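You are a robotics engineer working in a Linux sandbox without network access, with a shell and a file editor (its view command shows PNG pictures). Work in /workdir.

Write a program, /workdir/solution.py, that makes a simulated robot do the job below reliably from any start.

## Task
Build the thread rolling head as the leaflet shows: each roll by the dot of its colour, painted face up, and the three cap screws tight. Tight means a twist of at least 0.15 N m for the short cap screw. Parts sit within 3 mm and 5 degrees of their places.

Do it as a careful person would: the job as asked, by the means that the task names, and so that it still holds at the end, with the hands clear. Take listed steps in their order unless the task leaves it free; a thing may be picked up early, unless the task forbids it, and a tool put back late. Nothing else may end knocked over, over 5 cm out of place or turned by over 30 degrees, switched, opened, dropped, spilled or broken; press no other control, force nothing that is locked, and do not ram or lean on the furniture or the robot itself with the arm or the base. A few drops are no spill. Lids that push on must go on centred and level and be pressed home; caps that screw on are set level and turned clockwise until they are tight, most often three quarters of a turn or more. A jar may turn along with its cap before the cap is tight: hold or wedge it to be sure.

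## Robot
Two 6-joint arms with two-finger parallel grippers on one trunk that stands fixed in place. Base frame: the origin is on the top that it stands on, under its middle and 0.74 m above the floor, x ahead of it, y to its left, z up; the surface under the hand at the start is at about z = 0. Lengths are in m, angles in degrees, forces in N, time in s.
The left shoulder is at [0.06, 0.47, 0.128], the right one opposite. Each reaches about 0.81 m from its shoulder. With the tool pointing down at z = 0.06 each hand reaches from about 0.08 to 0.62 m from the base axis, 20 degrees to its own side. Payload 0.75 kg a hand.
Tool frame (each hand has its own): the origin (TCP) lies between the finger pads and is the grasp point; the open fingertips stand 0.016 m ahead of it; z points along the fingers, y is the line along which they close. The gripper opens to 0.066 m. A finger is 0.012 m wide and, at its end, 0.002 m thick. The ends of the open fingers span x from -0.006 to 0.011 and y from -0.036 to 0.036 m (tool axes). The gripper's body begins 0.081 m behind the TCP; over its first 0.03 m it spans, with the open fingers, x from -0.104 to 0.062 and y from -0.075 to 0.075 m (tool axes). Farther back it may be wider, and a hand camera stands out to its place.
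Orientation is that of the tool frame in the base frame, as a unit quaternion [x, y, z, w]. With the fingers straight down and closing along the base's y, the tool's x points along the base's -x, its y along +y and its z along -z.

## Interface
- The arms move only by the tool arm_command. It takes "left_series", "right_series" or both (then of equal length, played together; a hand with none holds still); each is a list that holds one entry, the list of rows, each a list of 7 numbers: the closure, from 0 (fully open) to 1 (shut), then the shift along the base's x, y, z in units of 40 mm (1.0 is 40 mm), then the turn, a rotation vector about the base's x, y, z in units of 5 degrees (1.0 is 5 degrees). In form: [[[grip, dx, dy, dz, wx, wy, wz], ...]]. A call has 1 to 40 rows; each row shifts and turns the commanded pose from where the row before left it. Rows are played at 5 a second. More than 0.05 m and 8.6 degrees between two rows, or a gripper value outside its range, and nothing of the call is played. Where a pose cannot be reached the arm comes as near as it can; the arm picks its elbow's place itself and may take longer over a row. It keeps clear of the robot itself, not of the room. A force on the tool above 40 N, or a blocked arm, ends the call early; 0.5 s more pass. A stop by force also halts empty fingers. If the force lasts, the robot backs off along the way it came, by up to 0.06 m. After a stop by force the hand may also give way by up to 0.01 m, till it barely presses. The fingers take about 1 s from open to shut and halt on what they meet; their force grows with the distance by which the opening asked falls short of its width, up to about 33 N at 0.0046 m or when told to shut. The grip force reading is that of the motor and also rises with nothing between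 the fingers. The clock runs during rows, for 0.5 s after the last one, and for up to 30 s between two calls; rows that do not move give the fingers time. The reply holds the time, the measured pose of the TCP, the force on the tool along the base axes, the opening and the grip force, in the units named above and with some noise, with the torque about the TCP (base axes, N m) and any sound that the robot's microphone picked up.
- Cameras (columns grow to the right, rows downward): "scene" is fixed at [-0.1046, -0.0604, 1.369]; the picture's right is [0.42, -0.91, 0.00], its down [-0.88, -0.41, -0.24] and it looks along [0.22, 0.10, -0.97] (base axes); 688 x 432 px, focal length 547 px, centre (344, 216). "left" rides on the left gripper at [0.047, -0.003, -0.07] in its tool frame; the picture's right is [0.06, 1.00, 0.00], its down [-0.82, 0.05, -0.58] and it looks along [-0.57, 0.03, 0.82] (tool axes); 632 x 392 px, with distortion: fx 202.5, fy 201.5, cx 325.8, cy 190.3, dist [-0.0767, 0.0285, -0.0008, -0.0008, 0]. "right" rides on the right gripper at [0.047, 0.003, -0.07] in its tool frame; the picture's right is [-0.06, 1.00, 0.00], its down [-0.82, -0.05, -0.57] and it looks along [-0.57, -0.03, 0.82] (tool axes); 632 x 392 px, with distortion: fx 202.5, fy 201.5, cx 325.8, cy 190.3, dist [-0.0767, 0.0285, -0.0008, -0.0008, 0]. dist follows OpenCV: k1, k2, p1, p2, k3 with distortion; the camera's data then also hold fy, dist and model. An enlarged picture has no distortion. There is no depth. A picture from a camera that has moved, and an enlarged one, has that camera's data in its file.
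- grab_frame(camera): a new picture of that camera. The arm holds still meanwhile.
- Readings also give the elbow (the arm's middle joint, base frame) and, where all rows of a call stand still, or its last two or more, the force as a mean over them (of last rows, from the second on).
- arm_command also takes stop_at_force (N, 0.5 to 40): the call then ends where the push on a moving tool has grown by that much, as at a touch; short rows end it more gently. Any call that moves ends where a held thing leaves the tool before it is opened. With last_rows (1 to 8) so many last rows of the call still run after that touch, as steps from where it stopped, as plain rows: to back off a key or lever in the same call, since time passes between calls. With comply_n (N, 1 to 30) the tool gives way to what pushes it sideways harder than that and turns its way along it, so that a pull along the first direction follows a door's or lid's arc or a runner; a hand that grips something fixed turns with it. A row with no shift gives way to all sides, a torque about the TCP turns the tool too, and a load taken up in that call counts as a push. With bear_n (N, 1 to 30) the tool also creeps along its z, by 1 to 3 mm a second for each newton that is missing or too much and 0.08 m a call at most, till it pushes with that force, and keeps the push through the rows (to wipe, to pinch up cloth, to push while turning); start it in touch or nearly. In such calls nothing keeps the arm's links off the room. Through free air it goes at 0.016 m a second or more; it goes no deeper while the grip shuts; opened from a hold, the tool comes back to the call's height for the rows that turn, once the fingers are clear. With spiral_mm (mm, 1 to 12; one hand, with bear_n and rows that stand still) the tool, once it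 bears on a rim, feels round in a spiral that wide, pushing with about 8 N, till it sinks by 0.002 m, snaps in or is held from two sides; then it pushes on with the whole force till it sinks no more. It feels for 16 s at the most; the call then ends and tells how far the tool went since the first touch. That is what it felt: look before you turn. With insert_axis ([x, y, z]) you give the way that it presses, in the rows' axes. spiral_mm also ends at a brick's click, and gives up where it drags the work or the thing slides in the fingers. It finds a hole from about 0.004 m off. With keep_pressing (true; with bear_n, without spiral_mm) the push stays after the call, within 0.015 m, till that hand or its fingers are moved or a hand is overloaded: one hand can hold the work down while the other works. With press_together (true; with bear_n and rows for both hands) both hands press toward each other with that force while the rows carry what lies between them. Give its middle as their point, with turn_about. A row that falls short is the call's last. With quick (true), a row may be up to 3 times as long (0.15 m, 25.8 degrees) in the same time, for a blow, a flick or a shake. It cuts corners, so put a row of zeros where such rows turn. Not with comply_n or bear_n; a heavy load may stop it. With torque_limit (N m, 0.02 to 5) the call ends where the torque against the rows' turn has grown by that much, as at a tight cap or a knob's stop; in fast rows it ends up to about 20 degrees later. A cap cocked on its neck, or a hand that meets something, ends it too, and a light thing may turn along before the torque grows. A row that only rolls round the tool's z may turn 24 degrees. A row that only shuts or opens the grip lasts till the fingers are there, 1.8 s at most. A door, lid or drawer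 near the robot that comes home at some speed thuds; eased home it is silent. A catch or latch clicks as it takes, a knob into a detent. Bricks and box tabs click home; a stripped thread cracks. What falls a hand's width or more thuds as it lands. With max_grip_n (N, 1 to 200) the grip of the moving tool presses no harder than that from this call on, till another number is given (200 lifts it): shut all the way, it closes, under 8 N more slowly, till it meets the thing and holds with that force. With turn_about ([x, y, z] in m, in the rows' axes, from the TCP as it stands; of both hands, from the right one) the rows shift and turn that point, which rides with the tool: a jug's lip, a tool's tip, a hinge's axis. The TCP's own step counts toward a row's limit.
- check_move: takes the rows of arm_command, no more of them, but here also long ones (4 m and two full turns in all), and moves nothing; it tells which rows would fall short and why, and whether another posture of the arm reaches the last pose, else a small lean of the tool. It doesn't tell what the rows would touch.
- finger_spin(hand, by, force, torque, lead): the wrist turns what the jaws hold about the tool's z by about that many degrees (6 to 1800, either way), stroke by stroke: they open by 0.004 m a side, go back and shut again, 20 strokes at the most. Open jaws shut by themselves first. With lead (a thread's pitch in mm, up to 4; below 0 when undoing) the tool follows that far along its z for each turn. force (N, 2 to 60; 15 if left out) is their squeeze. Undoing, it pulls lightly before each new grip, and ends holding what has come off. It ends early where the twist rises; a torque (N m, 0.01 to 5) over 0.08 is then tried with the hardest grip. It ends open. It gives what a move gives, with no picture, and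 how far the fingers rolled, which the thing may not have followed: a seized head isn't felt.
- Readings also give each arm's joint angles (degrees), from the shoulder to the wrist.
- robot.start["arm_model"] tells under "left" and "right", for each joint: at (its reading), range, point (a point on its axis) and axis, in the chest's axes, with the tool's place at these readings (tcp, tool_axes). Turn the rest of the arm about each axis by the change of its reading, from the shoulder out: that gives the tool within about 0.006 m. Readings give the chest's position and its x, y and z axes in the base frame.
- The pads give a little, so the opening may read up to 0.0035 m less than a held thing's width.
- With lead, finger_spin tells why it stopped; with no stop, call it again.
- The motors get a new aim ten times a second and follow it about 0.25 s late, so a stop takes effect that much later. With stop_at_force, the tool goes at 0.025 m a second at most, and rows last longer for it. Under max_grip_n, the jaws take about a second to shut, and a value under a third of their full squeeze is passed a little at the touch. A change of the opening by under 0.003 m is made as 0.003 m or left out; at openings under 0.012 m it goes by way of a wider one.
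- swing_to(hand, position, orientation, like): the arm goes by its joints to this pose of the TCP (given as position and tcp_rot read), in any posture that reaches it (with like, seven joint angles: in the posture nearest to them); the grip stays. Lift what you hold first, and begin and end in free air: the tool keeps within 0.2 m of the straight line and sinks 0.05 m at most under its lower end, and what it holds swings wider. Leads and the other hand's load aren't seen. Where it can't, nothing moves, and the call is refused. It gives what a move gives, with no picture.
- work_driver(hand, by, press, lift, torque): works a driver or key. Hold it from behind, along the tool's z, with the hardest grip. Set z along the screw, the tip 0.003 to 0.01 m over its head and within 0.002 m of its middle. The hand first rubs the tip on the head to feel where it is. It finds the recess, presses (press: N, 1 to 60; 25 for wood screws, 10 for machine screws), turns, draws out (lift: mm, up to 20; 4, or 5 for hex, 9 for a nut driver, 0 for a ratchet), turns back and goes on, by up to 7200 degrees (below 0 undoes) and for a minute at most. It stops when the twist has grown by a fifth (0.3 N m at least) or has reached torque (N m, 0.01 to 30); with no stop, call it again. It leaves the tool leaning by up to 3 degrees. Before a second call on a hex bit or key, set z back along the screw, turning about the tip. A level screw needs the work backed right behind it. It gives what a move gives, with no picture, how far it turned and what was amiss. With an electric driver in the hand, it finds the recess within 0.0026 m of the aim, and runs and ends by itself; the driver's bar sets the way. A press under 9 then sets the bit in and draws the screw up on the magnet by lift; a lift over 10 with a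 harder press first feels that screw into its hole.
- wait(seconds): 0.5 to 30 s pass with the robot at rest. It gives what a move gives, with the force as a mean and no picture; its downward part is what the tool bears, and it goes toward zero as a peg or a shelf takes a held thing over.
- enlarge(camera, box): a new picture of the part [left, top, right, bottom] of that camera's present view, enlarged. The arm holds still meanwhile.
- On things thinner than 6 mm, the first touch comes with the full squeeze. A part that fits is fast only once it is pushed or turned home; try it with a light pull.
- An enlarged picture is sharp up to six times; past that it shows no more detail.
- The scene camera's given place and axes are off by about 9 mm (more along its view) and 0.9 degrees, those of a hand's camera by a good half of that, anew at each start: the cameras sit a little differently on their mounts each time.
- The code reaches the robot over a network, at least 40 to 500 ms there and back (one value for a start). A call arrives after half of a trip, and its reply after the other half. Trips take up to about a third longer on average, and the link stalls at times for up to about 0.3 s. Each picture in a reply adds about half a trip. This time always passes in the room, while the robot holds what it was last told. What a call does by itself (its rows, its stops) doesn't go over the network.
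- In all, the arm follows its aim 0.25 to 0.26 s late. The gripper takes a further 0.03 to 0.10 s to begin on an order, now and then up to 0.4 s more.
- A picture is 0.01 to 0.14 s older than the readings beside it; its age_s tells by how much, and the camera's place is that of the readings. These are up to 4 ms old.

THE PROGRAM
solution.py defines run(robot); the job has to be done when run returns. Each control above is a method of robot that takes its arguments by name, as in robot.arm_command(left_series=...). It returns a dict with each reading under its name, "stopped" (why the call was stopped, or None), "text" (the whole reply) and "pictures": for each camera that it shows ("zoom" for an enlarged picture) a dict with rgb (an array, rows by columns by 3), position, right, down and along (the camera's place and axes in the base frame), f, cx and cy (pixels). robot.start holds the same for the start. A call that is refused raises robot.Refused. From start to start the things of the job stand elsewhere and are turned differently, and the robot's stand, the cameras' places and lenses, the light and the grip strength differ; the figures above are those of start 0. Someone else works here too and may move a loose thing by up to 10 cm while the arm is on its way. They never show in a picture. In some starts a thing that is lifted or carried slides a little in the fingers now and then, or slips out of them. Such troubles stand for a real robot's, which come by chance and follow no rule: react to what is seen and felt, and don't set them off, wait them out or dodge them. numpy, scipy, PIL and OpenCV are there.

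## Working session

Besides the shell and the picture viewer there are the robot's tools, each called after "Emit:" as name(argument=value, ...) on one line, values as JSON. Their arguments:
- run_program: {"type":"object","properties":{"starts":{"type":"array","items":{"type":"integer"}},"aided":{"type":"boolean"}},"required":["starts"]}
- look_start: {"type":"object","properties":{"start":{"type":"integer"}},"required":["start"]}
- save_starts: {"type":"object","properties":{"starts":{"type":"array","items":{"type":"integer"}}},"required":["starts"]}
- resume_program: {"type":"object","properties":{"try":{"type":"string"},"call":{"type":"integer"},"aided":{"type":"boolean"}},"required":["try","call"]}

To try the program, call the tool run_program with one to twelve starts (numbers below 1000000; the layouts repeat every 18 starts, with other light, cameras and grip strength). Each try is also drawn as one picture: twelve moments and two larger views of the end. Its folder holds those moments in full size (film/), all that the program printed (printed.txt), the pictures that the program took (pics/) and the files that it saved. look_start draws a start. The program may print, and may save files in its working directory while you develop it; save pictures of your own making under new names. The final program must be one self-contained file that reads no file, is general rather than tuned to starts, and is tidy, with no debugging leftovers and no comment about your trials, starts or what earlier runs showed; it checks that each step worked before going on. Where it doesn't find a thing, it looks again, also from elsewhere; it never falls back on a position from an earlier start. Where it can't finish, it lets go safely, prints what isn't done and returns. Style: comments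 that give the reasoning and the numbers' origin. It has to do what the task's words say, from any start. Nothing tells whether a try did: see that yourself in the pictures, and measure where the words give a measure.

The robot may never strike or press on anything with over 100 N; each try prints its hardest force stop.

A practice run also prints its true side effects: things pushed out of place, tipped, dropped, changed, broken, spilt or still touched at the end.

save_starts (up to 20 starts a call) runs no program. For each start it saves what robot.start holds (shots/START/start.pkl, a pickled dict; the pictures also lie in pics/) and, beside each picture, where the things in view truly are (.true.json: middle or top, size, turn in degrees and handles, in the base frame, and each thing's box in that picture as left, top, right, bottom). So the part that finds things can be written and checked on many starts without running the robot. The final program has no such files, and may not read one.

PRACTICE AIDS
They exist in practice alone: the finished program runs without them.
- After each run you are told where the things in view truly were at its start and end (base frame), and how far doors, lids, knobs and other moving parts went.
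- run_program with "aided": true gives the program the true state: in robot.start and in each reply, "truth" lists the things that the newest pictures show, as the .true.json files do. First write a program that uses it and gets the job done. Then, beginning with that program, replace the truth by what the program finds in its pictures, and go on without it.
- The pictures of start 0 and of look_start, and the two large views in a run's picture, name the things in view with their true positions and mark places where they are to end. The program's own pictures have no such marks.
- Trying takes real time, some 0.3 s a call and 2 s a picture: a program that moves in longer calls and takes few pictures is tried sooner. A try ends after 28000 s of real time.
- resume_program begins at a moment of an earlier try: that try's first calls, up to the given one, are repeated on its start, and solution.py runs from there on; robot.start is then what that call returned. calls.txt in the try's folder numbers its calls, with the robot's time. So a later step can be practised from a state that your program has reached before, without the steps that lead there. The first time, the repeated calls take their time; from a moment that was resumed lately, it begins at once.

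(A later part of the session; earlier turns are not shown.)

```bash
cd /workdir; cat src/p0*.py src/p1*.py
```

```text
import itertools
from functools import cached_property

import cv2
import numpy as np
from scipy.optimize import least_squares
from scipy.spatial import ConvexHull
from scipy.spatial.transform import Rotation

# Lengths are in m and angles in rad throughout; MM and DEG only make numbers readable.
MM = 0.001
DEG = np.pi / 180
EX, EY, EZ = np.eye(3)


class Trouble(Exception):
    """A step did not work; the caller may look again and repeat it."""


# ---------------------------------------------------------------- small geometry

def unit(v):
    v = np.asarray(v, float)
    return v / np.maximum(np.linalg.norm(v, axis=-1, keepdims=True), 1e-12)


def length(v):
    return np.linalg.norm(v, axis=-1)


def wrap(a):
    return (a + np.pi) % (2 * np.pi) - np.pi


def turn(v):
    """Rotation matrix of a rotation vector."""
    return Rotation.from_rotvec(v).as_matrix()


def rotvec(R):
    return Rotation.from_matrix(R).as_rotvec()


def about(axis, angle):
    """Rotation matrices about one axis, for an angle or an array of angles."""
    return turn(np.multiply.outer(np.ravel(angle), axis)).reshape(np.shape(angle) + (3, 3))


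def heading(a):
    """Level unit vectors at the given angles from the base's x."""
    return np.stack([np.cos(a), np.sin(a), np.zeros_like(a)], -1)


def angle_between(a, b):
    return np.arccos(np.clip(np.sum(unit(a) * unit(b), -1), -1, 1))


def frame_along(z):
    """Some right-handed frame whose third column is z."""
    z = unit(z)
    x = unit(np.cross(EY if abs(z[1]) < 0.9 else EX, z))
    return np.stack([x, np.cross(z, x), z], -1)


class Pose:
    """A rigid placement: position p and rotation matrix R."""

    def __init__(self, p=(0, 0, 0), R=None):
        self.p = np.array(p, float)
        self.R = np.eye(3) if R is None else np.array(R, float)

    def __mul__(self, other):
        return Pose(self(other.p), self.R @ other.R)

    def __call__(self, points):
        return np.asarray(points) @ self.R.T + self.p

    def inverse(self):
        return Pose(-self.p @ self.R, self.R.T)

    def shifted(self, d):
        return Pose(self.p + d, self.R)

    def nudged(self, x):
        """Shifted by x[:3] and turned in place by x[3:], both along its own axes."""
        return self * Pose(x[:3], turn(x[3:]))

    def toward(self, other, t):
        return Pose(self.p + t * (other.p - self.p), turn(t * rotvec(other.R @ self.R.T)) @ self.R)

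    @property
    def axis(self):
        return self.R[:, 2]

    @property
    def yaw(self):
        return np.arctan2(self.R[1, 0], self.R[0, 0])


def flat(x, y, z=0.0, yaw=0.0):
    """A level pose."""
    return Pose((x, y, z), about(EZ, yaw))


def levelled(pose, height):
    """A thing that stands level, with the place that the pose gives it at that height."""
    top = pose(height * EZ)
    return flat(*top[:2], top[2] - height, pose.yaw)


def pointing(yaw, lean=0.0):
    """Tool rotation that points down with its -x side toward yaw, then leans its fingers toward
    that side by lean."""
    return about(EZ, yaw) @ about(EY, np.pi - np.asarray(lean))


class Solid:
    """A convex body, given by its corners; used for what hides what and what would touch what."""

    def __init__(self, corners, planes=None):
        self.corners = np.asarray(corners, float)
        if planes is None:
            planes = np.unique(ConvexHull(self.corners).equations.round(7), axis=0)
        self.planes = planes

    def at(self, pose):
        normals = self.planes[:, :3] @ pose.R.T
        return Solid(pose(self.corners), np.c_[normals, self.planes[:, 3] - normals @ pose.p])

    def gap(self, points):
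        """A lower bound of the points' distances from the solid, negative inside."""
        return (points @ self.planes[:, :3].T + self.planes[:, 3]).max(-1)

    def hides(self, eye, points, grow=0.0):
        """Which of the lines of sight from eye to the points pass through the solid."""
        outside = self.planes[:, :3] @ eye + self.planes[:, 3] - grow
        rate = (points - eye) @ self.planes[:, :3].T
        t = -outside / np.where(np.abs(rate) < 1e-12, 1e-12, rate)
        enter = np.where(rate < 0, t, 0).max(-1)
        leave = np.where(rate >= 0, t, 1).min(-1)
        return enter < np.minimum(leave, 1 - (1.5 * MM + 3 * grow) / length(points - eye))

    def with_shadow(self):
        """The solid with all that lies under it."""
        return Solid(np.vstack([self.corners, self.corners * (1, 1, 0) - 0.05 * EZ]))

    def skin(self, spacing=6 * MM):
        """Points all over the surface, about that far apart."""
        points = []
        for a, b, c in self.corners[ConvexHull(self.corners).simplices]:
            n = int(max(length(a - b), length(b - c), length(c - a)) / spacing * 1.5) + 1
            u, v = np.mgrid[:n + 1, :n + 1].reshape(2, -1) / n
            points.append((a + np.outer(u, b - a) + np.outer(v, c - a))[u + v <= 1 + 1e-9])
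        points = np.vstack(points)
        return points[np.unique(np.round(points / spacing), axis=0, return_index=True)[1]]


def rim(radius, z, centre=(0, 0), count=12):
    a = np.arange(count) * 2 * np.pi / count
    return radius * heading(a) + (centre[0], centre[1], z)


def drum(radius, z0, z1, centre=(0, 0), count=16):
    """An upright cylinder, in mm."""
    return Solid(np.vstack([rim(radius, z, centre, count) for z in (z0, z1)]) * MM)


def brick(xs, ys, zs):
    """A box between pairs of coordinates, in mm."""
    return Solid(np.array([(x, y, z) for x in xs for y in ys for z in zs]) * MM)


# ---------------------------------------------------------------- the arms

# The upper arm is cranked, 0.06 m aside on 0.30 m, so it leads the shoulder's reading by this.
CRANK = np.arctan2(0.06, 0.30)
# Joint ranges of robot.start["arm_model"] less a reserve. The elbow also stays off the stretched
# arm (11 degrees) and the wrist off its singular straight position.
JOINT_LOW = np.array([-172, -101, 28, -172, 8, -172]) * DEG
JOINT_HIGH = np.array([172, 68, 175, 172, 124, 172]) * DEG
# The robot keeps an arm from turning more than 77 degrees toward its trunk (check_move tells).
WAIST_INWARD = 76.7 * DEG
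# A planned pose keeps this far from all these limits, to leave room for corrections.
SPARE = np.array([1.2, 3, 7, 20, 4, 10]) * DEG
FULL_OPENING = 66 * MM
VIEW = (632, 392)                   # a hand camera's picture, in pixels
SQUEEZE = 4.5 * MM                  # the pads give by 3.5 mm at most
TIP = 16 * MM                       # the fingertips stand this far ahead of the TCP


class Arm:
    """One arm: its kinematics, their calibration, and moves that allow for joint friction.

    Poses that go in and out are true poses. The readings are motor angles; `offset` turns them
    into true joint angles, `base` is how the arm truly stands, and `mount` is the camera's true
    pose on the tool.
    """

    def __init__(self, robot, name):
        self.robot, self.name = robot, name
        start = robot.start
        model = start["arm_model"][name]
        points = np.array(model["point"])
        self.shoulder = points[1] + start["chest position"]
        self.links = length(np.diff([points[1], points[3], points[5], model["tcp"]], axis=0))
        # The left arm is the right one mirrored: waist and both rolls count the other way.
        way = np.sign(model["axis"][0][2])
        self.signs = np.array([way, 1, 1, way, 1, way])
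        self.low, self.high = JOINT_LOW.copy(), JOINT_HIGH.copy()
        (self.high if way > 0 else self.low)[0] = way * WAIST_INWARD
        self.offset, self.base = np.zeros(6), Pose()
        self.read(start)
        self.lens = start["pictures"][name]
        self.read_mount = self.nominal(self.q).inverse() * camera_pose(self.lens)
        self.mount = self.read_mount
        self.lose_aim()
        self.closure = 0.0
        self.held = None
        self.cast = None                # its camera's colour shift
        self.calibrated = False
        self.shunned = []               # readings at which something went wrong

    # ---- kinematics

    def chain(self, q):
        """Elbow, wrist, TCP, tool rotation and joint axes for joint angles q (..., 6)."""
        q = np.asarray(q)
        waist = about(EZ, q[..., 0])
        fore = waist @ about(EY, q[..., 1] + q[..., 2])
        rolled = fore @ about(EZ, q[..., 3])
        R = rolled @ about(EY, q[..., 4]) @ about(EZ, q[..., 5])
        elbow = self.shoulder + self.links[0] * (waist @ about(EY, q[..., 1] + CRANK))[..., 2]
        wrist = elbow + self.links[1] * fore[..., 2]
        axes = np.stack([waist[..., 2], waist[..., 1], waist[..., 1], fore[..., 2],
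                         rolled[..., 1], R[..., 2]], -2)
        return elbow, wrist, wrist + self.links[2] * R[..., 2], R, axes

    def nominal(self, q):
        return Pose(*self.chain(q)[2:4])

    def inverse(self, p, R):
        """Joint angles for TCP poses (..., 3) and (..., 3, 3), elbow up; NaN beyond the reach."""
        upper, fore, tool = self.links
        w = p - tool * R[..., 2] - self.shoulder
        span = length(w)
        waist = np.arctan2(w[..., 1], w[..., 0])
        slope = np.arctan2(length(w[..., :2]), w[..., 2])
        far = span >= upper + fore
        span = np.clip(span, 0.02, upper + fore - 1e-9)
        shoulder = slope - np.arccos((upper**2 + span**2 - fore**2) / (2 * upper * span)) - CRANK
        forearm = slope + np.arccos((fore**2 + span**2 - upper**2) / (2 * fore * span))
        M = np.swapaxes(about(EZ, waist) @ about(EY, forearm), -1, -2) @ R
        q = np.stack([waist, shoulder, forearm - shoulder, np.arctan2(M[..., 1, 2], M[..., 0, 2]),
                      np.arccos(np.clip(M[..., 2, 2], -1, 1)),
                      np.arctan2(M[..., 2, 1], -M[..., 2, 0])], -1)
        return np.where(far[..., None], np.nan, q)

    def true(self, q):
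        return self.base * self.nominal(q + self.offset)

    def solve(self, p, R, spare=0.0):
        """The readings at which the tool truly has these poses; NaN where it cannot."""
        q = self.inverse(self.base.inverse()(p), self.base.R.T @ R) - self.offset
        # A joint that has been pushed past a limit may stay there, or the arm could not get away.
        low, high = np.minimum(self.low, self.q - 0.2 * DEG), np.maximum(self.high, self.q + 0.2 * DEG)
        fine = np.all((q > low + spare) & (q < high - spare), -1)
        return np.where(fine[..., None], q, np.nan)

    def tools(self, q):
        """Positions and rotations of the tool for an array of readings."""
        _, _, p, R, _ = self.chain(q + self.offset)
        return self.base(p), self.base.R @ R

    def reaches(self, pose):
        return not np.isnan(self.solve(pose.p, pose.R)[0])

    @property
    def pose(self):
        return self.true(self.q)

    def calibrate(self, views):
        """Find the joints' offsets and the camera's mount from views of one resting thing, each
        the readings and the thing's pose as the camera saw it. Returns the thing's pose in the
        arm's own frame, and the misfit in units of a view's usual error (0.25 mm, 0.12 degrees)."""
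        first = self.nominal(views[0][0]) * self.read_mount * views[0][1]
        level, middle = flat(*first.p[:2], 0, first.yaw), 0.04 * EZ
        # How far each unknown may stray. The waist's offset cannot be told from a turned base.
        spread = np.r_[np.array([0.01, 0.6, 0.6, 2.5, 2, 2.5]) * DEG, 0.003, 0.003, 0.007, [0.5 * DEG] * 3,
                       0.1, 0.1, 0.003, 0.5 * DEG, 0.5 * DEG, 0.5]

        def misses(x):
            x = x * spread
            mount, thing = self.read_mount.nudged(x[6:12]), level.nudged(x[12:])
            seen = [self.nominal(q + x[:6]) * mount * pose for q, pose in views]
            return np.r_[np.ravel([[(s(middle) - thing(middle)) / (0.25 * MM),
                                    rotvec(s.R @ thing.R.T) / (0.12 * DEG)] for s in seen]), x / spread]

        best = least_squares(misses, least_squares(misses, np.zeros(18)).x, loss="soft_l1", f_scale=2)
        x = best.x * spread
        self.offset, self.mount = x[:6], self.read_mount.nudged(x[6:12])
        return level.nudged(x[12:]), np.sqrt(np.mean(best.fun[:-18]**2))

    # ---- readings

    def read(self, reply):
        """Take joint angles from a reply. Their own reading is rounded to 0.1 degree (0.9 mm at
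        the tool), so they are refined with the TCP and the elbow, which read to 0.1 mm."""
        get = lambda key: np.array(reply[f"{self.name}_{key}"], float)
        q = get("joint angles")[[0, 1, 3, 4, 5, 6]] * DEG * self.signs
        elbow, wrist, tcp, R, axes = self.chain(q)
        pivots = np.array([self.shoulder, self.shoulder, elbow, wrist, wrist, wrist])
        at_elbow = np.cross(axes, elbow - pivots) * (np.arange(6) < 2)[:, None]
        A = np.vstack([np.cross(axes, tcp - pivots).T / (0.08 * MM), at_elbow.T / (0.15 * MM),
                       axes.T / (0.06 * DEG), np.eye(6) / (0.04 * DEG)])
        b = np.r_[(get("position") - tcp) / (0.08 * MM), (get("elbow") - elbow) / (0.15 * MM),
                  rotvec(Rotation.from_quat(get("tcp_rot")).as_matrix() @ R.T) / (0.06 * DEG),
                  np.zeros(6)]
        self.q = q + np.linalg.lstsq(A, b, rcond=None)[0]
        self.opening = float(get("gripper_width"))
        self.force, self.torque = get("ft_force"), get("torque")
        self.reply = reply

    def angles_of(self, picture):
        """The readings at the moment of a picture; the arm creeps a little after a move."""
        tool = camera_pose(picture) * self.read_mount.inverse()
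        q = self.inverse(tool.p, tool.R)
        q = self.q + wrap(q - self.q)
        return q if np.all(np.abs(q - self.q) < 3 * DEG) else self.q

    # ---- moves

    def give(self, q):
        """How far each joint sags under the arm's weight, and its slack: how far its aim must lead
        it before friction lets it slide. Both grow with the levers of the links beyond the joint
        (in m); the factors are fitted to commanded and read angles of slow moves."""
        elbow, wrist, tcp, _, axes = self.chain(q)
        upper, fore, hand = (axes @ np.cross(EZ, link) for link in np.diff([self.shoulder, elbow, wrist, tcp], axis=0))
        on_elbow = 0.75 * fore[2] + 0.3 * hand[2]
        on_shoulder = upper[1] + on_elbow
        sag = np.array([0, 2.6 * on_shoulder, 3 * on_elbow, 3 * hand[3], 3 * hand[4], 0])
        slack = np.array([0.15, 0.1 + 1.7 * abs(on_shoulder), 0.36, 0.15, 0.17, 0.09])
        return sag * DEG, slack * DEG

    def lose_aim(self):
        """Where the robot's aim is not known, it is the one at which the arm would rest so."""
        self.aim = self.q - self.give(self.q)[0]

    def play(self, path, touching=False, pause=0):
        """Lead the joints through the readings in path, one row each. Each joint is aimed against
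        its sag, and ahead by its slack in its direction of travel."""
        rows, at, aim, way = [], self.q.copy(), self.aim, np.zeros(6)
        for q in list(path) + [None] * pause:
            new = aim
            if q is not None:
                moving = np.abs(q - at) > 0.01 * DEG
                way, at = np.where(moving, np.sign(q - at), way), np.where(moving, q, at)
                sag, slack = self.give(at)
                new = at - sag + way * slack
            a, b = self.nominal(aim), self.nominal(new)
            shift, spin = (b.p - a.p) / 0.04, rotvec(b.R @ a.R.T) / (5 * DEG)
            # A row may shift by 1.25 units and turn by 1.72, or by 4.8 if it only rolls.
            rolls = np.allclose(new[:5], aim[:5], atol=1e-7)
            parts = int(max(length(shift) / 1.24, length(spin) / (4.7 if rolls else 1.7))) + 1
            rows += [[float(self.closure), *(shift / parts).tolist(), *(spin / parts).tolist()]] * parts
            aim = new
        before = self.q  #DBG
        for i in range(0, len(rows), 40):
            self.read(self.robot.arm_command(**{self.name + "_series": [rows[i:i + 40]]}))
            stop, short = self.reply["stopped"], "out of reach" in self.reply["text"]
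            if stop or short:
                self.robot.say('STOP', stop, [l for l in self.reply['text'].split('\n') if 'reach' in l], self.q / DEG, at / DEG)  #DBG
                self.lose_aim()
                if short:
                    self.shunned.append(at)
                self.feel_load()
                raise Trouble(f"the {self.name} arm was stopped: {stop or 'out of reach'}")
        self.robot.note('play', self.name, at=at, aim=aim, q=self.q, before=before, way=way, touching=touching)  #DBG
        self.aim = aim
        # Half of what the joints ended up off is put down to their aims: a move's own scatter is as
        # large as the lasting error. In touch it is the work that holds a joint back.
        if not touching:
            self.aim = aim + 0.5 * np.abs(way) * (self.q - at)

    def between(self, a, b, step=35 * MM):
        """Rows from readings a to b along a straight line in joint space, easing in and out."""
        ts = np.linspace(0, 1, 9)[:, None]
        _, _, p, R, _ = self.chain(a + ts * (b - a))
        far = length(np.diff(p, axis=0)).max() * 8
        spin = length(rotvec(R[1:] @ np.swapaxes(R[:-1], 1, 2))).max() * 8
        count = int(max(far / step, spin / (7.6 * DEG))) + 1
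        pace = np.ones(count) if count < 3 else np.r_[0.5, np.ones(count - 1), 0.5]
        return list(a + (np.cumsum(pace) / pace.sum())[:, None] * (b - a))

    def line(self, goal, step=25 * MM, start=None):
        """Rows along a straight line of the tool to the pose goal."""
        start = start or self.pose
        count = int(max(length(goal.p - start.p) / step, length(rotvec(goal.R @ start.R.T)) / (7 * DEG))) + 1
        return self.through([start.toward(goal, (k + 1) / count) for k in range(count)])

    def through(self, poses):
        """Rows through these poses of the tool."""
        path = self.solve(np.array([x.p for x in poses]), np.array([x.R for x in poses]))
        if np.isnan(path).any():
            raise Trouble("a pose is out of reach")
        return list(path)

    def ease_to(self, goal, point=np.zeros(3), step=10 * MM, touching=False):
        """A slow straight move that is exact for a point of the tool frame.

        Every joint that moves stops about 0.1 degree off, so the waist and the wrist's joints stay
        as they are if they are nearly right; shoulder and elbow make up for the wrist.
        """
        path = np.array(self.line(goal, step))
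        idle = (np.abs(path - self.q).max(0) < 0.5 * DEG) & (np.arange(6) > 2)
        for q in path:
            place = self.true(q)(point)
            q[idle] = self.q[idle]
            now = self.true(q)(point)
            rates = np.array([self.true(q + 1e-5 * e)(point) - now for e in np.eye(6)[:3]]) / 1e-5
            q[:3] += np.linalg.solve(rates.T, place - now)
        if np.abs(path[:, 0] - self.q[0]).max() * length((goal(point) - self.shoulder)[:2]) < 0.9 * MM:
            path[:, 0] = self.q[0]
        path = [self.q, *path]
        # The first row only takes up the slack, the last is short, and the pause lets it settle.
        path.insert(-1, 0.25 * path[-2] + 0.75 * path[-1])
        path[0] = self.q + np.clip(path[1] - self.q, -0.011 * DEG, 0.011 * DEG)
        self.play(path, touching, pause=3)

    def off_by(self, goal, point=np.zeros(3)):
        return self.pose(point) - goal(point)

    def trim(self, goal, point, across):
        """Turn the waist till a point of the tool is that near to its goal's bearing. The waist
        rests while the tool moves up or down, so this lasts."""
        for _ in range(7):
            now, there = ((pose(point) - self.shoulder)[:2] for pose in (self.pose, goal))
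            angle = wrap(np.arctan2(*there[::-1]) - np.arctan2(*now[::-1]))
            self.robot.say('    trim', angle * length(now) / MM, self.off_by(goal, point) / MM)  #DBG
            if abs(angle) * length(now) < across:
                break
            self.play([self.q + angle * np.eye(6)[0]], pause=2)
            across *= 1.1

    def roll_to(self, reading):
        """Roll the tool about its z alone, which goes three times as fast as other turns."""
        angle = reading - self.q[5]
        angles = np.linspace(0, angle, int(abs(angle) / (23 * DEG)) + 2)
        angles[0] = 0.02 * DEG * np.sign(angle)
        self.play(self.q + np.outer(angles, np.eye(6)[5]), touching=True)

    def roll_room(self):
        """The readings of the last joint between which the tool may roll where it is."""
        ends = self.q[5] + np.sort(self.reply[f"{self.name} joints allow a turn about the tool's z of"]) * DEG
        return np.clip(ends + (10 * DEG, -10 * DEG), -160 * DEG, 160 * DEG)

    def set_opening(self, opening):
        """Open or shut the fingers; they halt on what they meet."""
        self.closure = np.clip(1 - opening / FULL_OPENING, 0, 1)
        self.play([], pause=3)

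    def feel_load(self):
        """Give the load up as lost if the fingers have shut farther than its width allows."""
        if self.held and self.opening < self.held.shape.width - SQUEEZE:
            self.held = None

    # ---- its camera

    def shoot(self, box):
        """An enlarged picture of the box (left, top, right, bottom), moved to fit the view."""
        box, size = np.reshape(box, (2, 2)), np.array(VIEW)
        box = box - np.minimum(box[0], 0) - np.maximum(box[1] - size, 0)
        reply = self.robot.enlarge(camera=self.name, box=np.clip(box, 0, size).astype(int).ravel().tolist())
        return Shot(reply["pictures"]["zoom"], self)

    def shoot_at(self, points, margin):
        """An enlarged picture that holds the points with a margin around them."""
        v = (self.pose * self.mount).inverse()(np.atleast_2d(points))
        depth = np.maximum(v[:, 2:], 0.03)
        xy = np.clip(v[:, :2] / depth, -1.8, 1.8)
        r2 = np.sum(xy**2, 1, keepdims=True)
        k1, k2 = self.lens["dist"][:2]
        pixels = xy * (1 + k1 * r2 + k2 * r2**2) * self.lens["f"] + (self.lens["cx"], self.lens["cy"])
        pad = self.lens["f"] * margin / depth
        low, high = (pixels - pad).min(0), (pixels + pad).max(0)
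        half = np.array(VIEW) / 2 * np.clip(((high - low) / VIEW).max(), 1 / 6, 1)  # sharp up to six times
        return self.shoot([(low + high) / 2 - half, (low + high) / 2 + half])


def camera_pose(picture):
    """A picture's given camera pose, with x right, y down and z along the view."""
    U, _, V = np.linalg.svd(np.array([picture["right"], picture["down"], picture["along"]]).T)
    return Pose(picture["position"], U @ V)
```

```bash
cd /workdir; cat src/p2*.py src/p3*.py
```

```text
# ---------------------------------------------------------------- pictures

# Colours are handled as logarithms: brightness, red over green and blue over green. Exposure and
# colour cast then only add constants, which the green mat of the bench gives away.
MAT = np.array([0.0, -0.42, -0.20])         # the mat's own colour in neutral light
ANY, BRIGHTER, DARKER = np.zeros(3), np.array([1.0, 0, 0]), np.array([-1.0, 0, 0])


def opposed(v):
    """Red, green and blue as their mean, red less green and blue less green."""
    return np.dstack([v.mean(2), v[..., 0] - v[..., 1], v[..., 2] - v[..., 1]])


class View:
    """What a hand's camera would see with the tool at some pose."""

    def __init__(self, arm, tool):
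        self.arm, self.opening, self.held = arm, arm.opening, arm.held
        self.f, self.size = arm.lens["f"], np.array(VIEW)
        self.centre = self.size / 2
        self.locate(tool)

    def locate(self, tool):
        self.tool, self.camera = tool, tool * self.arm.mount
        self.fingers = [s.at(tool) for s in fingers(self.opening)]
        self.load = [s.at(tool) for s in self.held.solids] if self.held else []
        self.margin = (1.2 if self.arm.calibrated else 9) * MM      # round the fingers

    def project(self, points):
        v = (np.asarray(points) - self.camera.p) @ self.camera.R
        return v[..., :2] / np.maximum(v[..., 2:], 1e-3) * self.f + self.centre

    def rays(self, pixels):
        v = (np.asarray(pixels, float) - self.centre) / self.f
        return unit(np.concatenate([v, np.ones_like(v[..., :1])], -1) @ self.camera.R.T)

    def on_level(self, pixels, z):
        """Where the pixels' lines of sight meet the level z."""
        rays = self.rays(pixels)
        return self.camera.p + rays * (z - self.camera.p[2]) / np.minimum(rays[..., 2:], -0.05)

    def scale(self, point):
        """Pixels per metre at a point."""
        return self.f / max((point - self.camera.p) @ self.camera.axis, 0.02)

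    def sees(self, points, solids=(), past_load=False):
        """Which points are in the picture and not hidden by the hand, its load or the solids."""
        pixels = self.project(points)
        seen = np.all((pixels > 3) & (pixels < self.size - 4), -1)
        for solid in self.fingers + ([] if past_load else self.load):
            seen &= ~solid.hides(self.camera.p, points, self.margin)
        for solid in solids:
            seen &= ~solid.hides(self.camera.p, points)
        return seen

    def visible(self, shape, pose, solids=(), past_load=False):
        """The visible edge points of a shape, and their share of its outline."""
        outline = shape.outline(pose.inverse()(self.camera.p))
        seen = self.sees(pose(outline[:, 0]), list(solids) + [s.at(pose) for s in shape.hiding], past_load)
        return outline[seen], seen.mean()


class Shot(View):
    """An enlarged picture of a hand's camera."""

    def __init__(self, picture, arm):
        self.q = arm.angles_of(picture)
        super().__init__(arm, arm.true(self.q))
        self.f, self.centre = picture["f"], np.array([picture["cx"], picture["cy"]]) - 0.5
        smooth = cv2.GaussianBlur(np.asarray(picture["rgb"], np.float32), (0, 0), 0.9) + 8
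        self.size = np.array(smooth.shape[1::-1])
        self.colours = opposed(np.log(smooth))
        _, red, blue = self.balance()
        # Edges are located on plain values: in logarithms they would shift toward the dark side.
        self.plain = opposed(smooth / np.exp(np.float32([red, 0, blue])))
        self.rgb = picture["rgb"]; self.fits = []; arm.robot.shot(self)  #DBG

    def balance(self):
        """Shift the colours so that the mat gets its own; keep the last shift if little is seen."""
        sample = self.colours[::4, ::4].reshape(-1, 3)
        known = self.arm.cast
        c = sample - (0 if known is None else known)
        wide = 0.22 if known is None else 0.10
        mat = (np.abs(c[:, 1] - MAT[1]) < wide) & (np.abs(c[:, 2] - MAT[2]) < wide) & (sample[:, 0] > 3.9)
        if mat.mean() > 0.1:
            shift = np.median(sample[mat], 0) - MAT
            self.arm.cast = shift if known is None else np.r_[shift[0], 0.8 * known[1:] + 0.2 * shift[1:]]
        cast = np.float32([4.8, 0, 0] if self.arm.cast is None else self.arm.cast)
        self.colours -= cast
        return cast

    def sample(self, pixels, image=None):
        pixels = np.atleast_3d(np.float32(pixels))
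        return cv2.remap(self.colours if image is None else image, pixels[..., 0], pixels[..., 1],
                         cv2.INTER_LINEAR, borderMode=cv2.BORDER_REPLICATE)

    def share(self, paint, points, solids=(), past_load=False):
        """The share of the points in view that have this colour; NaN if hardly any are in view."""
        seen = self.sees(points, solids, past_load)
        if seen.mean() < 0.25:
            return np.nan
        return is_paint(paint, self.sample(self.project(points[seen])[None])[0]).mean()

    def mask(self, paint, solids=()):
        """The pixels of one colour, but for those on the hand, its load and the solids."""
        free = np.ones(self.size[::-1], np.uint8)
        for solid in self.fingers + self.load + list(solids):
            front = solid.corners[(solid.corners - self.camera.p) @ self.camera.axis > 0.015]
            if len(front):
                hull = cv2.convexHull(np.clip(self.project(front), -9000, 9000).astype(np.int32))
                cv2.fillConvexPoly(free, hull, 0)
        free = cv2.distanceTransform(free, cv2.DIST_L2, 3) > self.scale(self.tool.p) * self.margin
        return is_paint(paint, self.colours) & free

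    def blobs(self, mask, z, least, most):
        """Connected patches of a mask, as they would lie on the level z, if their area (mm^2) fits."""
        count, labels, stats, _ = cv2.connectedComponentsWithStats(mask.astype(np.uint8))
        found = []
        for i in np.flatnonzero(stats[1:, 4] >= 12) + 1:
            x, y, w, h, _ = stats[i]
            pixels = np.argwhere(labels[y:y + h, x:x + w] == i)[:, ::-1] + (x, y)
            points = self.on_level(pixels, z)
            depth = (points - self.camera.p) @ self.camera.axis
            areas = depth**3 / self.f**2 / max(self.camera.p[2] - z, 0.01) / MM**2
            if least <= areas.sum() <= most:
                found.append(Blob(points, areas, pixels))
        return found


class Blob:
    def __init__(self, points, areas, pixels):
        self.points, self.pixels, self.area = points, pixels, areas.sum()
        self.centre = areas @ points / self.area
        spread, axes = np.linalg.eigh(np.cov(points[:, :2].T, aweights=areas))
        self.width, self.length = np.sqrt(12 * np.maximum(spread, 0))   # of a rectangle that wide
        self.yaw = np.arctan2(axes[1, 1], axes[0, 1])


def is_paint(paint, colours):
    """The colour classes, with brightness counted from the mat's."""
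    light, red, blue = np.moveaxis(colours, -1, 0)
    if paint == "red":
        return (red > 0.5) & (red - blue > 0.5) & (blue > -0.5) & (light > -0.9)
    if paint == "yellow":
        return (blue < -0.5) & (red > -0.03) & (red < 0.55) & (light > -0.6)
    if paint == "blue":
        return (blue > 0.27) & (blue - red > 0.55) & (light > -0.8)
    if paint == "grey":
        return (np.abs(red) < 0.2) & (blue > -0.14) & (blue < 0.22) & (light > -0.6)
    if paint == "pale":
        return (np.abs(red) < 0.2) & (blue > -0.14) & (blue < 0.22) & (light > -0.1)
    if paint == "black":
        return light < -0.7
    mat = (np.abs(red - MAT[1]) < 0.17) & (np.abs(blue - MAT[2]) < 0.14) & (light > -0.7)
    return mat if paint == "mat" else ~mat


# ---------------------------------------------------------------- fitting shapes to edges
# An outline is an array of edge points, each of four rows: place, tangent, outward direction and
# the change of colour to expect on the way out (zero: any).

def circle(radius, z, centre=(0, 0), change=ANY, count=24):
    """A level circle, in mm."""
    a = (np.arange(count) + 0.5) * 2 * np.pi / count
    out = heading(a)
    return np.stack([(radius * out + (centre[0], centre[1], z)) * MM, heading(a + np.pi / 2), out,
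                     np.broadcast_to(change, out.shape)], 1)


def stretch(a, b, out, change=ANY, count=8):
    """A straight edge, in mm."""
    a, b = np.array(a, float), np.array(b, float)
    places = (a + ((np.arange(count) + 0.5) / count)[:, None] * (b - a)) * MM
    return np.stack(np.broadcast_arrays(places, unit(b - a), unit(out), change), 1)


def polygon(corners, z, change=ANY, spacing=4.0):
    """A level polygon with its corners counter-clockwise, in mm."""
    corners = np.c_[corners, np.full(len(corners), z)]
    return np.vstack([stretch(a, b, np.cross(b - a, EZ), change, int(length(b - a) / spacing) + 1)
                      for a, b in zip(corners, np.roll(corners, -1, 0))])


def silhouette(profile, eye, change=ANY):
    """The contour that a turned part shows to an eye (in m, in the part's frame). The profile
    lists radius and height (in mm) from the middle of its underside to the middle of its top."""
    profile, eye, edges = np.array(profile, float), eye / MM, []
    steps = unit(np.diff(profile, axis=0))
    for (r, z), before, after in zip(profile[1:], steps, steps[1:]):
        if before[0] * after[1] <= before[1] * after[0]:
            continue                                    # a hollow corner shows no contour
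        ring = circle(r, z, change=change, count=int(3 * r) + 12)
        normals = [dz * ring[:, 2] - dr * EZ for dr, dz in (before, after)]
        faces = [np.sum(n * (eye - ring[:, 0] / MM), 1) > 0 for n in normals]
        ring[:, 2] = unit(normals[0] + normals[1])
        edges.append(ring[faces[0] != faces[1]])
    for (r, z0), (r1, z1) in zip(profile, profile[1:]):
        if r == r1 and r < length(eye[:2]):
            sides = heading(np.arctan2(eye[1], eye[0]) + np.array([1, -1]) * np.arccos(r / length(eye[:2])))
            count = int((z1 - z0) / 1.5 * length(unit(eye)[:2])) + 1
            edges += [stretch(r * s + z0 * EZ, r * s + z1 * EZ, s, change, count) for s in sides]
    return np.vstack(edges)


def trace(shot, pose, outline):
    """An outline's pixels and their outward normals."""
    points = pose(outline[:, 0])
    pixels = shot.project(points)
    along, out = (shot.project(points + 1e-4 * outline[:, k] @ pose.R.T) - pixels for k in (1, 2))
    normals = unit(along[:, ::-1] * (1, -1))
    return pixels, normals * np.where(np.sum(normals * out, 1) < 0, -1, 1)[:, None]


def steepness(shot, pixels, normals, changes, offsets):
    """How fast the colour changes as expected at offsets along the normals, per pixel and as a
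    share of the brightness there."""
    line = pixels[:, None] + offsets[:, None] * normals[:, None]
    ahead, behind = (shot.sample(line + side * normals[:, None], shot.plain) for side in (1, -1))
    change = (ahead - behind) / (ahead + behind)[..., :1].mean(1, keepdims=True)
    return np.where(changes.any(1)[:, None], np.einsum("ijk,ik->ij", change, changes), length(change))


EDGE = 0.022        # a change per pixel that stands well clear of the pictures' grain


def best_shift(shot, pose, outline, reach):
    """The pose shifted across the line of sight, by up to reach, to where most edges agree."""
    pixels, normals = trace(shot, pose, outline)
    scale = shot.scale(pose(outline[:, 0].mean(0)))
    step = max(1.5, reach * scale / 16)
    grid = np.arange(-reach * scale, reach * scale + step / 2, step)
    shifts = np.stack(np.meshgrid(grid, grid), -1).reshape(-1, 2)
    blurred = cv2.GaussianBlur(shot.colours, (0, 0), step / 2)
    places = pixels + shifts[:, None]
    change = shot.sample(places + normals * step, blurred) - shot.sample(places - normals * step, blurred)
    changes = outline[:, 3]
    strength = np.where(changes.any(1), np.sum(change * changes, -1), length(change))
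    votes = np.clip(strength, -0.1, 0.3).mean(1) * (1 - 0.1 * length(shifts) / (reach * scale))
    return shifts[np.argmax(votes)]


def fit(shot, shape, start, sigma, reach=2 * MM, search=0.0, solids=(), in_hand=False):
    """Move a shape from the pose start until its outline lies on the picture's edges.

    sigma says how far it may stray along and about the base's axes (in hand: the tool's). reach
    is how far off an edge may be at first, search how far to look for the shape as a whole before
    that. The solids may hide pieces of it.
    """
    sigma, pivot = np.asarray(sigma, float), start(shape.middle)
    axes = shot.tool.R if in_hand else np.eye(3)

    def placed(x):
        R = turn(axes @ x[3:])
        return Pose(pivot + axes @ x[:3] + R @ (start.p - pivot), R @ start.R)

    def misses(x):
        return np.sum((shot.project(placed(x)(outline[:, 0])) - targets) * normals, 1)

    def improved(x, weights, soft):
        """One Gauss-Newton step toward the targets; misses above soft (px) count for little."""
        base = misses(x)
        J = np.stack([(misses(x + 1e-5 * e) - base) / 1e-5 for e in np.eye(6)], 1)
        step = np.zeros(6)
        for k in range(4):
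            w = weights / (1 + ((base + J @ step) / (soft * (2 if k == 0 else 1)))**2) / max(soft, 1)**2
            step = -np.linalg.solve(J.T @ (J * w[:, None]) + np.diag(sigma**-2), J.T @ (w * base) + x / sigma**2)
        return x + step

    x, scale = np.zeros(6), shot.scale(pivot)
    for width in [0] * bool(search) + list(np.geomspace(max(reach * scale, 2.5), max(0.4 * MM * scale, 2.0), 4)):
        outline, seen = shot.visible(shape, placed(x), solids, in_hand)
        if len(outline) < 8:
            return Thing(shape, start, 0.0, seen)
        pixels, normals = trace(shot, placed(x), outline)
        if not width:
            targets = pixels + best_shift(shot, start, outline, search)
            x = improved(x, 1e3, 30)
            continue
        # Each edge point goes for the steepest change near it, located between the samples.
        offsets = np.arange(-width, width + 0.25, 0.5)
        steep = steepness(shot, pixels, normals, outline[:, 3], offsets)
        peak = (steep[:, 1:-1] >= steep[:, :-2]) & (steep[:, 1:-1] >= steep[:, 2:])
        liking = np.sqrt(np.maximum(steep[:, 1:-1], 0)) * peak * np.exp(-0.5 * (offsets[1:-1] / width)**2)
        k, i = np.argmax(liking, 1) + 1, np.arange(len(outline))
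        a, b, c = steep[i, k - 1], steep[i, k], steep[i, k + 1]
        offset = offsets[k] + 0.5 * np.clip(0.5 * (a - c) / np.minimum(a - 2 * b + c, -1e-9), -1, 1)
        weights = np.clip(b / EDGE - 0.4, 0, 1) * peak[i, k - 1]
        targets = pixels + offset[:, None] * normals
        x = improved(x, weights, width / 3)
    good = weights * (np.abs(misses(x)) < max(1.0, 0.3 * MM * scale))
    shot.fits.append((shot.project(placed(x)(outline[:, 0])), good))  #DBG
    return Thing(shape, placed(x), good.mean(), seen, scale, outline[good > 0.5, 0])


# ---------------------------------------------------------------- shapes
# Sizes are in mm, measured on close pictures. Each part's frame has its origin in the middle of
# its underside and z up, as the part sits in the finished head.

def taper(*sections):
    """A solid through rectangles, each given as z, (x from, to), (y from, to), in mm."""
    return Solid(np.array([(x, y, z) for z, xs, ys in sections for x in xs for y in ys]) * MM)


# The hand in the tool frame. The fingers close in toward their tips, so that is where they pinch.
FINGER = taper((16, (-2, 9), (0, 2.5)), (-35, (-24, 24), (4, 24)), (-52, (-30, 28), (6, 28)),
               (-81, (-22, 22), (8, 28)))
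PINCH = np.array([3.0, 0, 13]) * MM
HAND = [brick((-24, 24), (-75, 75), (-111, -79)),           # the rail
        brick((20, 64), (-12, 12), (-90, -64)),             # the camera
        brick((-110, -20), (-26, 26), (-140, -88)),         # the housing opposite it
        drum(38, -240, -110, count=8)]                      # the wrist


def fingers(opening):
    return [FINGER.at(Pose(side * opening / 2 * EY, np.diag([1, side, 1]))) for side in (1, -1)]


class Shape:
    """What a kind of thing looks like and what room it takes.

    top and under are the edges on its upper and lower faces, profile is that of a turned part
    (contour: how its colour differs from the mat's), and hiding are solids that may hide its own
    edges. A part to be handled has the width that the fingers grip, at the height grip.
    """

    def __init__(self, name, solids, top=(), under=(), profile=None, contour=ANY, hiding=(), width=0, grip=0):
        self.name, self.solids, self.hiding = name, list(solids), list(hiding)
        self.top, self.under = (np.vstack([np.zeros((0, 4, 3)), *edges]) for edges in (top, under))
        self.profile, self.contour = profile, contour
        self.width, self.grip = width * MM, grip * MM * EZ
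        self.corners = np.vstack([s.corners for s in self.solids])
        self.height = self.corners[:, 2].max()
        self.middle = self.height / 2 * EZ

    def outline(self, eye):
        edges = [self.top[self.top[:, 0, 2] < eye[2]], self.under[self.under[:, 0, 2] > eye[2]]]
        return np.vstack(edges + ([silhouette(self.profile, eye, self.contour)] if self.profile else []))

    @cached_property
    def skin(self):
        return np.vstack([s.skin(5 * MM) for s in self.solids])


class Thing:
    """A shape at a pose. If it comes from a picture, proof are the points of its outline that lie
    on real edges, support is their share of the visible ones, seen the share that is visible, and
    scale the pixels per metre."""

    def __init__(self, shape, pose, support=0.0, seen=0.0, scale=0.0, proof=np.zeros((0, 3))):
        self.shape, self.pose, self.support, self.seen, self.proof = shape, pose, support, seen, proof
        self.quality = support**2 * seen * scale
        self.centre = pose(shape.middle)

    @cached_property
    def solids(self):
        return [s.at(self.pose) for s in self.shape.solids]

    @cached_property
    def obstacles(self):
        """Its solids down to the bench: what is clear of these can go straight up."""
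        return [s.with_shadow() for s in self.solids]


BODY_TOP, POST_TOP = 34.0, 69.2
JOURNAL, SPINDLE_LENGTH, RING_HEIGHT, ROLL_HEIGHT, PLATE_TOP, SHANK = 13.0, 61.0, 8.5, 26.0, 8.0, 20.0
BLOCK_TOP, BLOCK_FLOOR = 22.0, 5.0
THIRDS = np.arange(3) * 2 * np.pi / 3
PAINTS = ("red", "blue", "yellow")      # the dots, counter-clockwise from the body's x
DOTS, SEATS, POSTS = (r * heading(THIRDS)[:, :2] for r in (49, 28, -45))
# The way from grey or green toward each colour: brightness, red less green, blue less green.
TOWARD = {"red": unit([0, 1, 0.1]), "blue": unit([0, -0.3, 1]), "yellow": unit([0.3, 0.4, -0.9]),
          "grey": unit([0, 0.9, 0.4])}

BODY = Shape("body", [drum(57, 0, BODY_TOP)] + [drum(7.7, BODY_TOP, POST_TOP, c) for c in POSTS],
             top=[circle(55.85, BODY_TOP, count=72), circle(12.8, BODY_TOP, change=BRIGHTER)]
             + [circle(6.0, BODY_TOP, c, -TOWARD[paint]) for c, paint in zip(DOTS, PAINTS)]
             + [circle(6.05, BODY_TOP, c, BRIGHTER) for c in SEATS]
             + [circle(r, POST_TOP, c, change) for c in POSTS for r, change in ((7.5, DARKER), (4.85, BRIGHTER))],
             hiding=[drum(8, BODY_TOP, POST_TOP - 1, c) for c in POSTS])

SPINDLE = Shape("spindle", [drum(7, JOURNAL, 48), drum(5, 0, SPINDLE_LENGTH)],
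                top=[circle(3.8, SPINDLE_LENGTH)], under=[circle(3.8, 0)],
                profile=[(0, 0), (3.8, 0), (4.9, 1.1), (4.9, 13), (6.2, 13), (6.9, 13.7), (6.9, 47.3), (6.2, 48),
                         (4.9, 48), (4.9, 59.9), (3.8, 61), (0, 61)],
                hiding=[drum(6.7, 14, 47), drum(4.7, 1.5, 59.5)], width=13.8, grip=35)

RING = Shape("ring", [drum(13, 0, RING_HEIGHT)],
             top=[circle(12.5, RING_HEIGHT, change=-TOWARD["yellow"], count=40),
                  circle(8.0, RING_HEIGHT, change=TOWARD["yellow"], count=40)],
             width=25.8, grip=5.5)

ROLLS = [Shape(paint + " roll", [drum(18, 0, ROLL_HEIGHT)],
               top=[circle(15.45, ROLL_HEIGHT, change=-TOWARD[paint], count=48),
                    circle(8.5, ROLL_HEIGHT, change=TOWARD[paint], count=40)],
               under=[circle(7.2, 0, change=BRIGHTER, count=40)],
               profile=[(0, 0), (15.6, 0), (17.9, 2.5), (17.9, 23.5), (15.6, 26), (0, 26)],
               contour=-TOWARD["grey"], width=35.8, grip=17) for paint in PAINTS]

# A flat corner beside each spindle's hole, a blunt one round each screw's.
PLATE_CORNERS = np.array([(about(EZ, a + b) @ (x, y, 0))[:2] for a in THIRDS for b, x, y in
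                          ((0, 40.1, 0), (np.pi / 3, 53.9, -6), (np.pi / 3, 55.55, 0), (np.pi / 3, 53.9, 6))])
PLATE = Shape("plate", [Solid(np.array([(*c, z) for c in PLATE_CORNERS for z in (0, PLATE_TOP)]) * MM),
                        drum(18.2, PLATE_TOP, 22)],
              top=[polygon(PLATE_CORNERS, PLATE_TOP, DARKER)] + [circle(4.75, PLATE_TOP, c, BRIGHTER) for c in POSTS]
              + [circle(5.45, PLATE_TOP, c, BRIGHTER) for c in SEATS],
              profile=[(0, PLATE_TOP), (18.1, PLATE_TOP), (18.1, 22), (0, 22)], contour=BRIGHTER,
              hiding=[drum(17.6, PLATE_TOP + 0.5, 21.5)], width=36.2, grip=15.5)

SCREW = Shape("screw", [drum(6.6, SHANK, 28), drum(4, 0, SHANK)],
              profile=[(0, 0), (2.4, 0), (3.75, 1.5), (3.75, 20), (6.1, 20), (6.45, 20.3), (6.45, 27.6), (6.05, 28),
                       (0, 28)],
              contour=BRIGHTER, hiding=[drum(6.2, 20.4, 27.5), drum(3.5, 1.5, 20)], width=12.9, grip=24)


def block(name, half, holes, more=()):
    """A block with clipped corners, 44 mm wide; holes are its places for parts, along its x."""
    corners = [(half, -19), (half, 19), (half - 3, 22), (3 - half, 22),
               (-half, 19), (-half, -19), (3 - half, -22), (half - 3, -22)]
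    shape = Shape(name, [brick((-half, half), (-22, 22), (0, BLOCK_TOP)), *more], [polygon(corners, BLOCK_TOP, DARKER)])
    shape.half, shape.holes = half * MM, [Pose(np.array([x, 0, BLOCK_FLOOR]) * MM) for x in holes]
    return shape


SPINDLE_BLOCK = block("spindle block", 65.8, (-44, 0, 44))
# The hex key stands in a tube at the +x end, its handle across the block; it may lean a little.
KEY = np.array([66, 0, 116]) * MM
SCREW_BLOCK = block("screw block", 87.8, (-66, -22, 22),
                    [drum(8, BLOCK_TOP, 105, (66, 0)), brick((54, 78), (-39, 39), (104, 126))])
# The leaflet leans back from its front edge (along y) on a stand.
LEAFLET = Shape("leaflet", [taper((0, (-3, 200), (-225, 225)), (3, (-3, 200), (-225, 225)), (260, (170, 200), (-225, 225)))])
# Until the bench has been seen, anything up to the key's height may stand anywhere on it, and the
# leaflet right behind that.
UNSEEN = Shape("unseen", [brick((-200, 900), (-900, 900), (0, 130)),
                          taper((0, (430, 900), (-900, 900)), (400, (690, 900), (-900, 900)))])
# The robot's own trunk, and the stand of either arm.
TRUNK = Shape("trunk", [drum(62, 0, 600, count=8)])
STAND = Shape("arm's stand", [drum(112, 0, 15, count=12), drum(75, 0, 130, count=8)])


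def resting(shape, place, yaw=0.0, tilt=0.0):
    """The pose of a shape that rests on the bench with its middle over place, its top tilted
    toward yaw."""
    R = about(EZ, yaw) @ about(EY, tilt)
    middle = R @ shape.middle
    return Pose((place[0] - middle[0], place[1] - middle[1], -(shape.corners @ R[2]).min()), R)


SCREW_TILT = 81 * DEG       # a lying screw rests on the rim of its head and on its tip


def lying(pose):
    return abs(pose.axis[2]) < 0.5


def upright_at(shape, place):
    """The poses in which a part can stand at a place."""
    return [resting(shape, place, yaw) for yaw in np.arange(4 if shape is PLATE else 1) * 30 * DEG]


def lying_at(shape, place):
    """The poses in which a part can lie on its side at a place."""
    yaws = np.arange(0 if shape in (RING, PLATE) else 8) * 45 * DEG
    return [resting(shape, place, yaw, SCREW_TILT if shape is SCREW else np.pi / 2) for yaw in yaws]


def overturned_at(shape, place):
    """The poses in which a part can stand on its head at a place, if that makes a difference."""
    return [] if shape in (RING, SPINDLE) else [resting(shape, place, pose.yaw, np.pi) for pose in upright_at(shape, place)]
```

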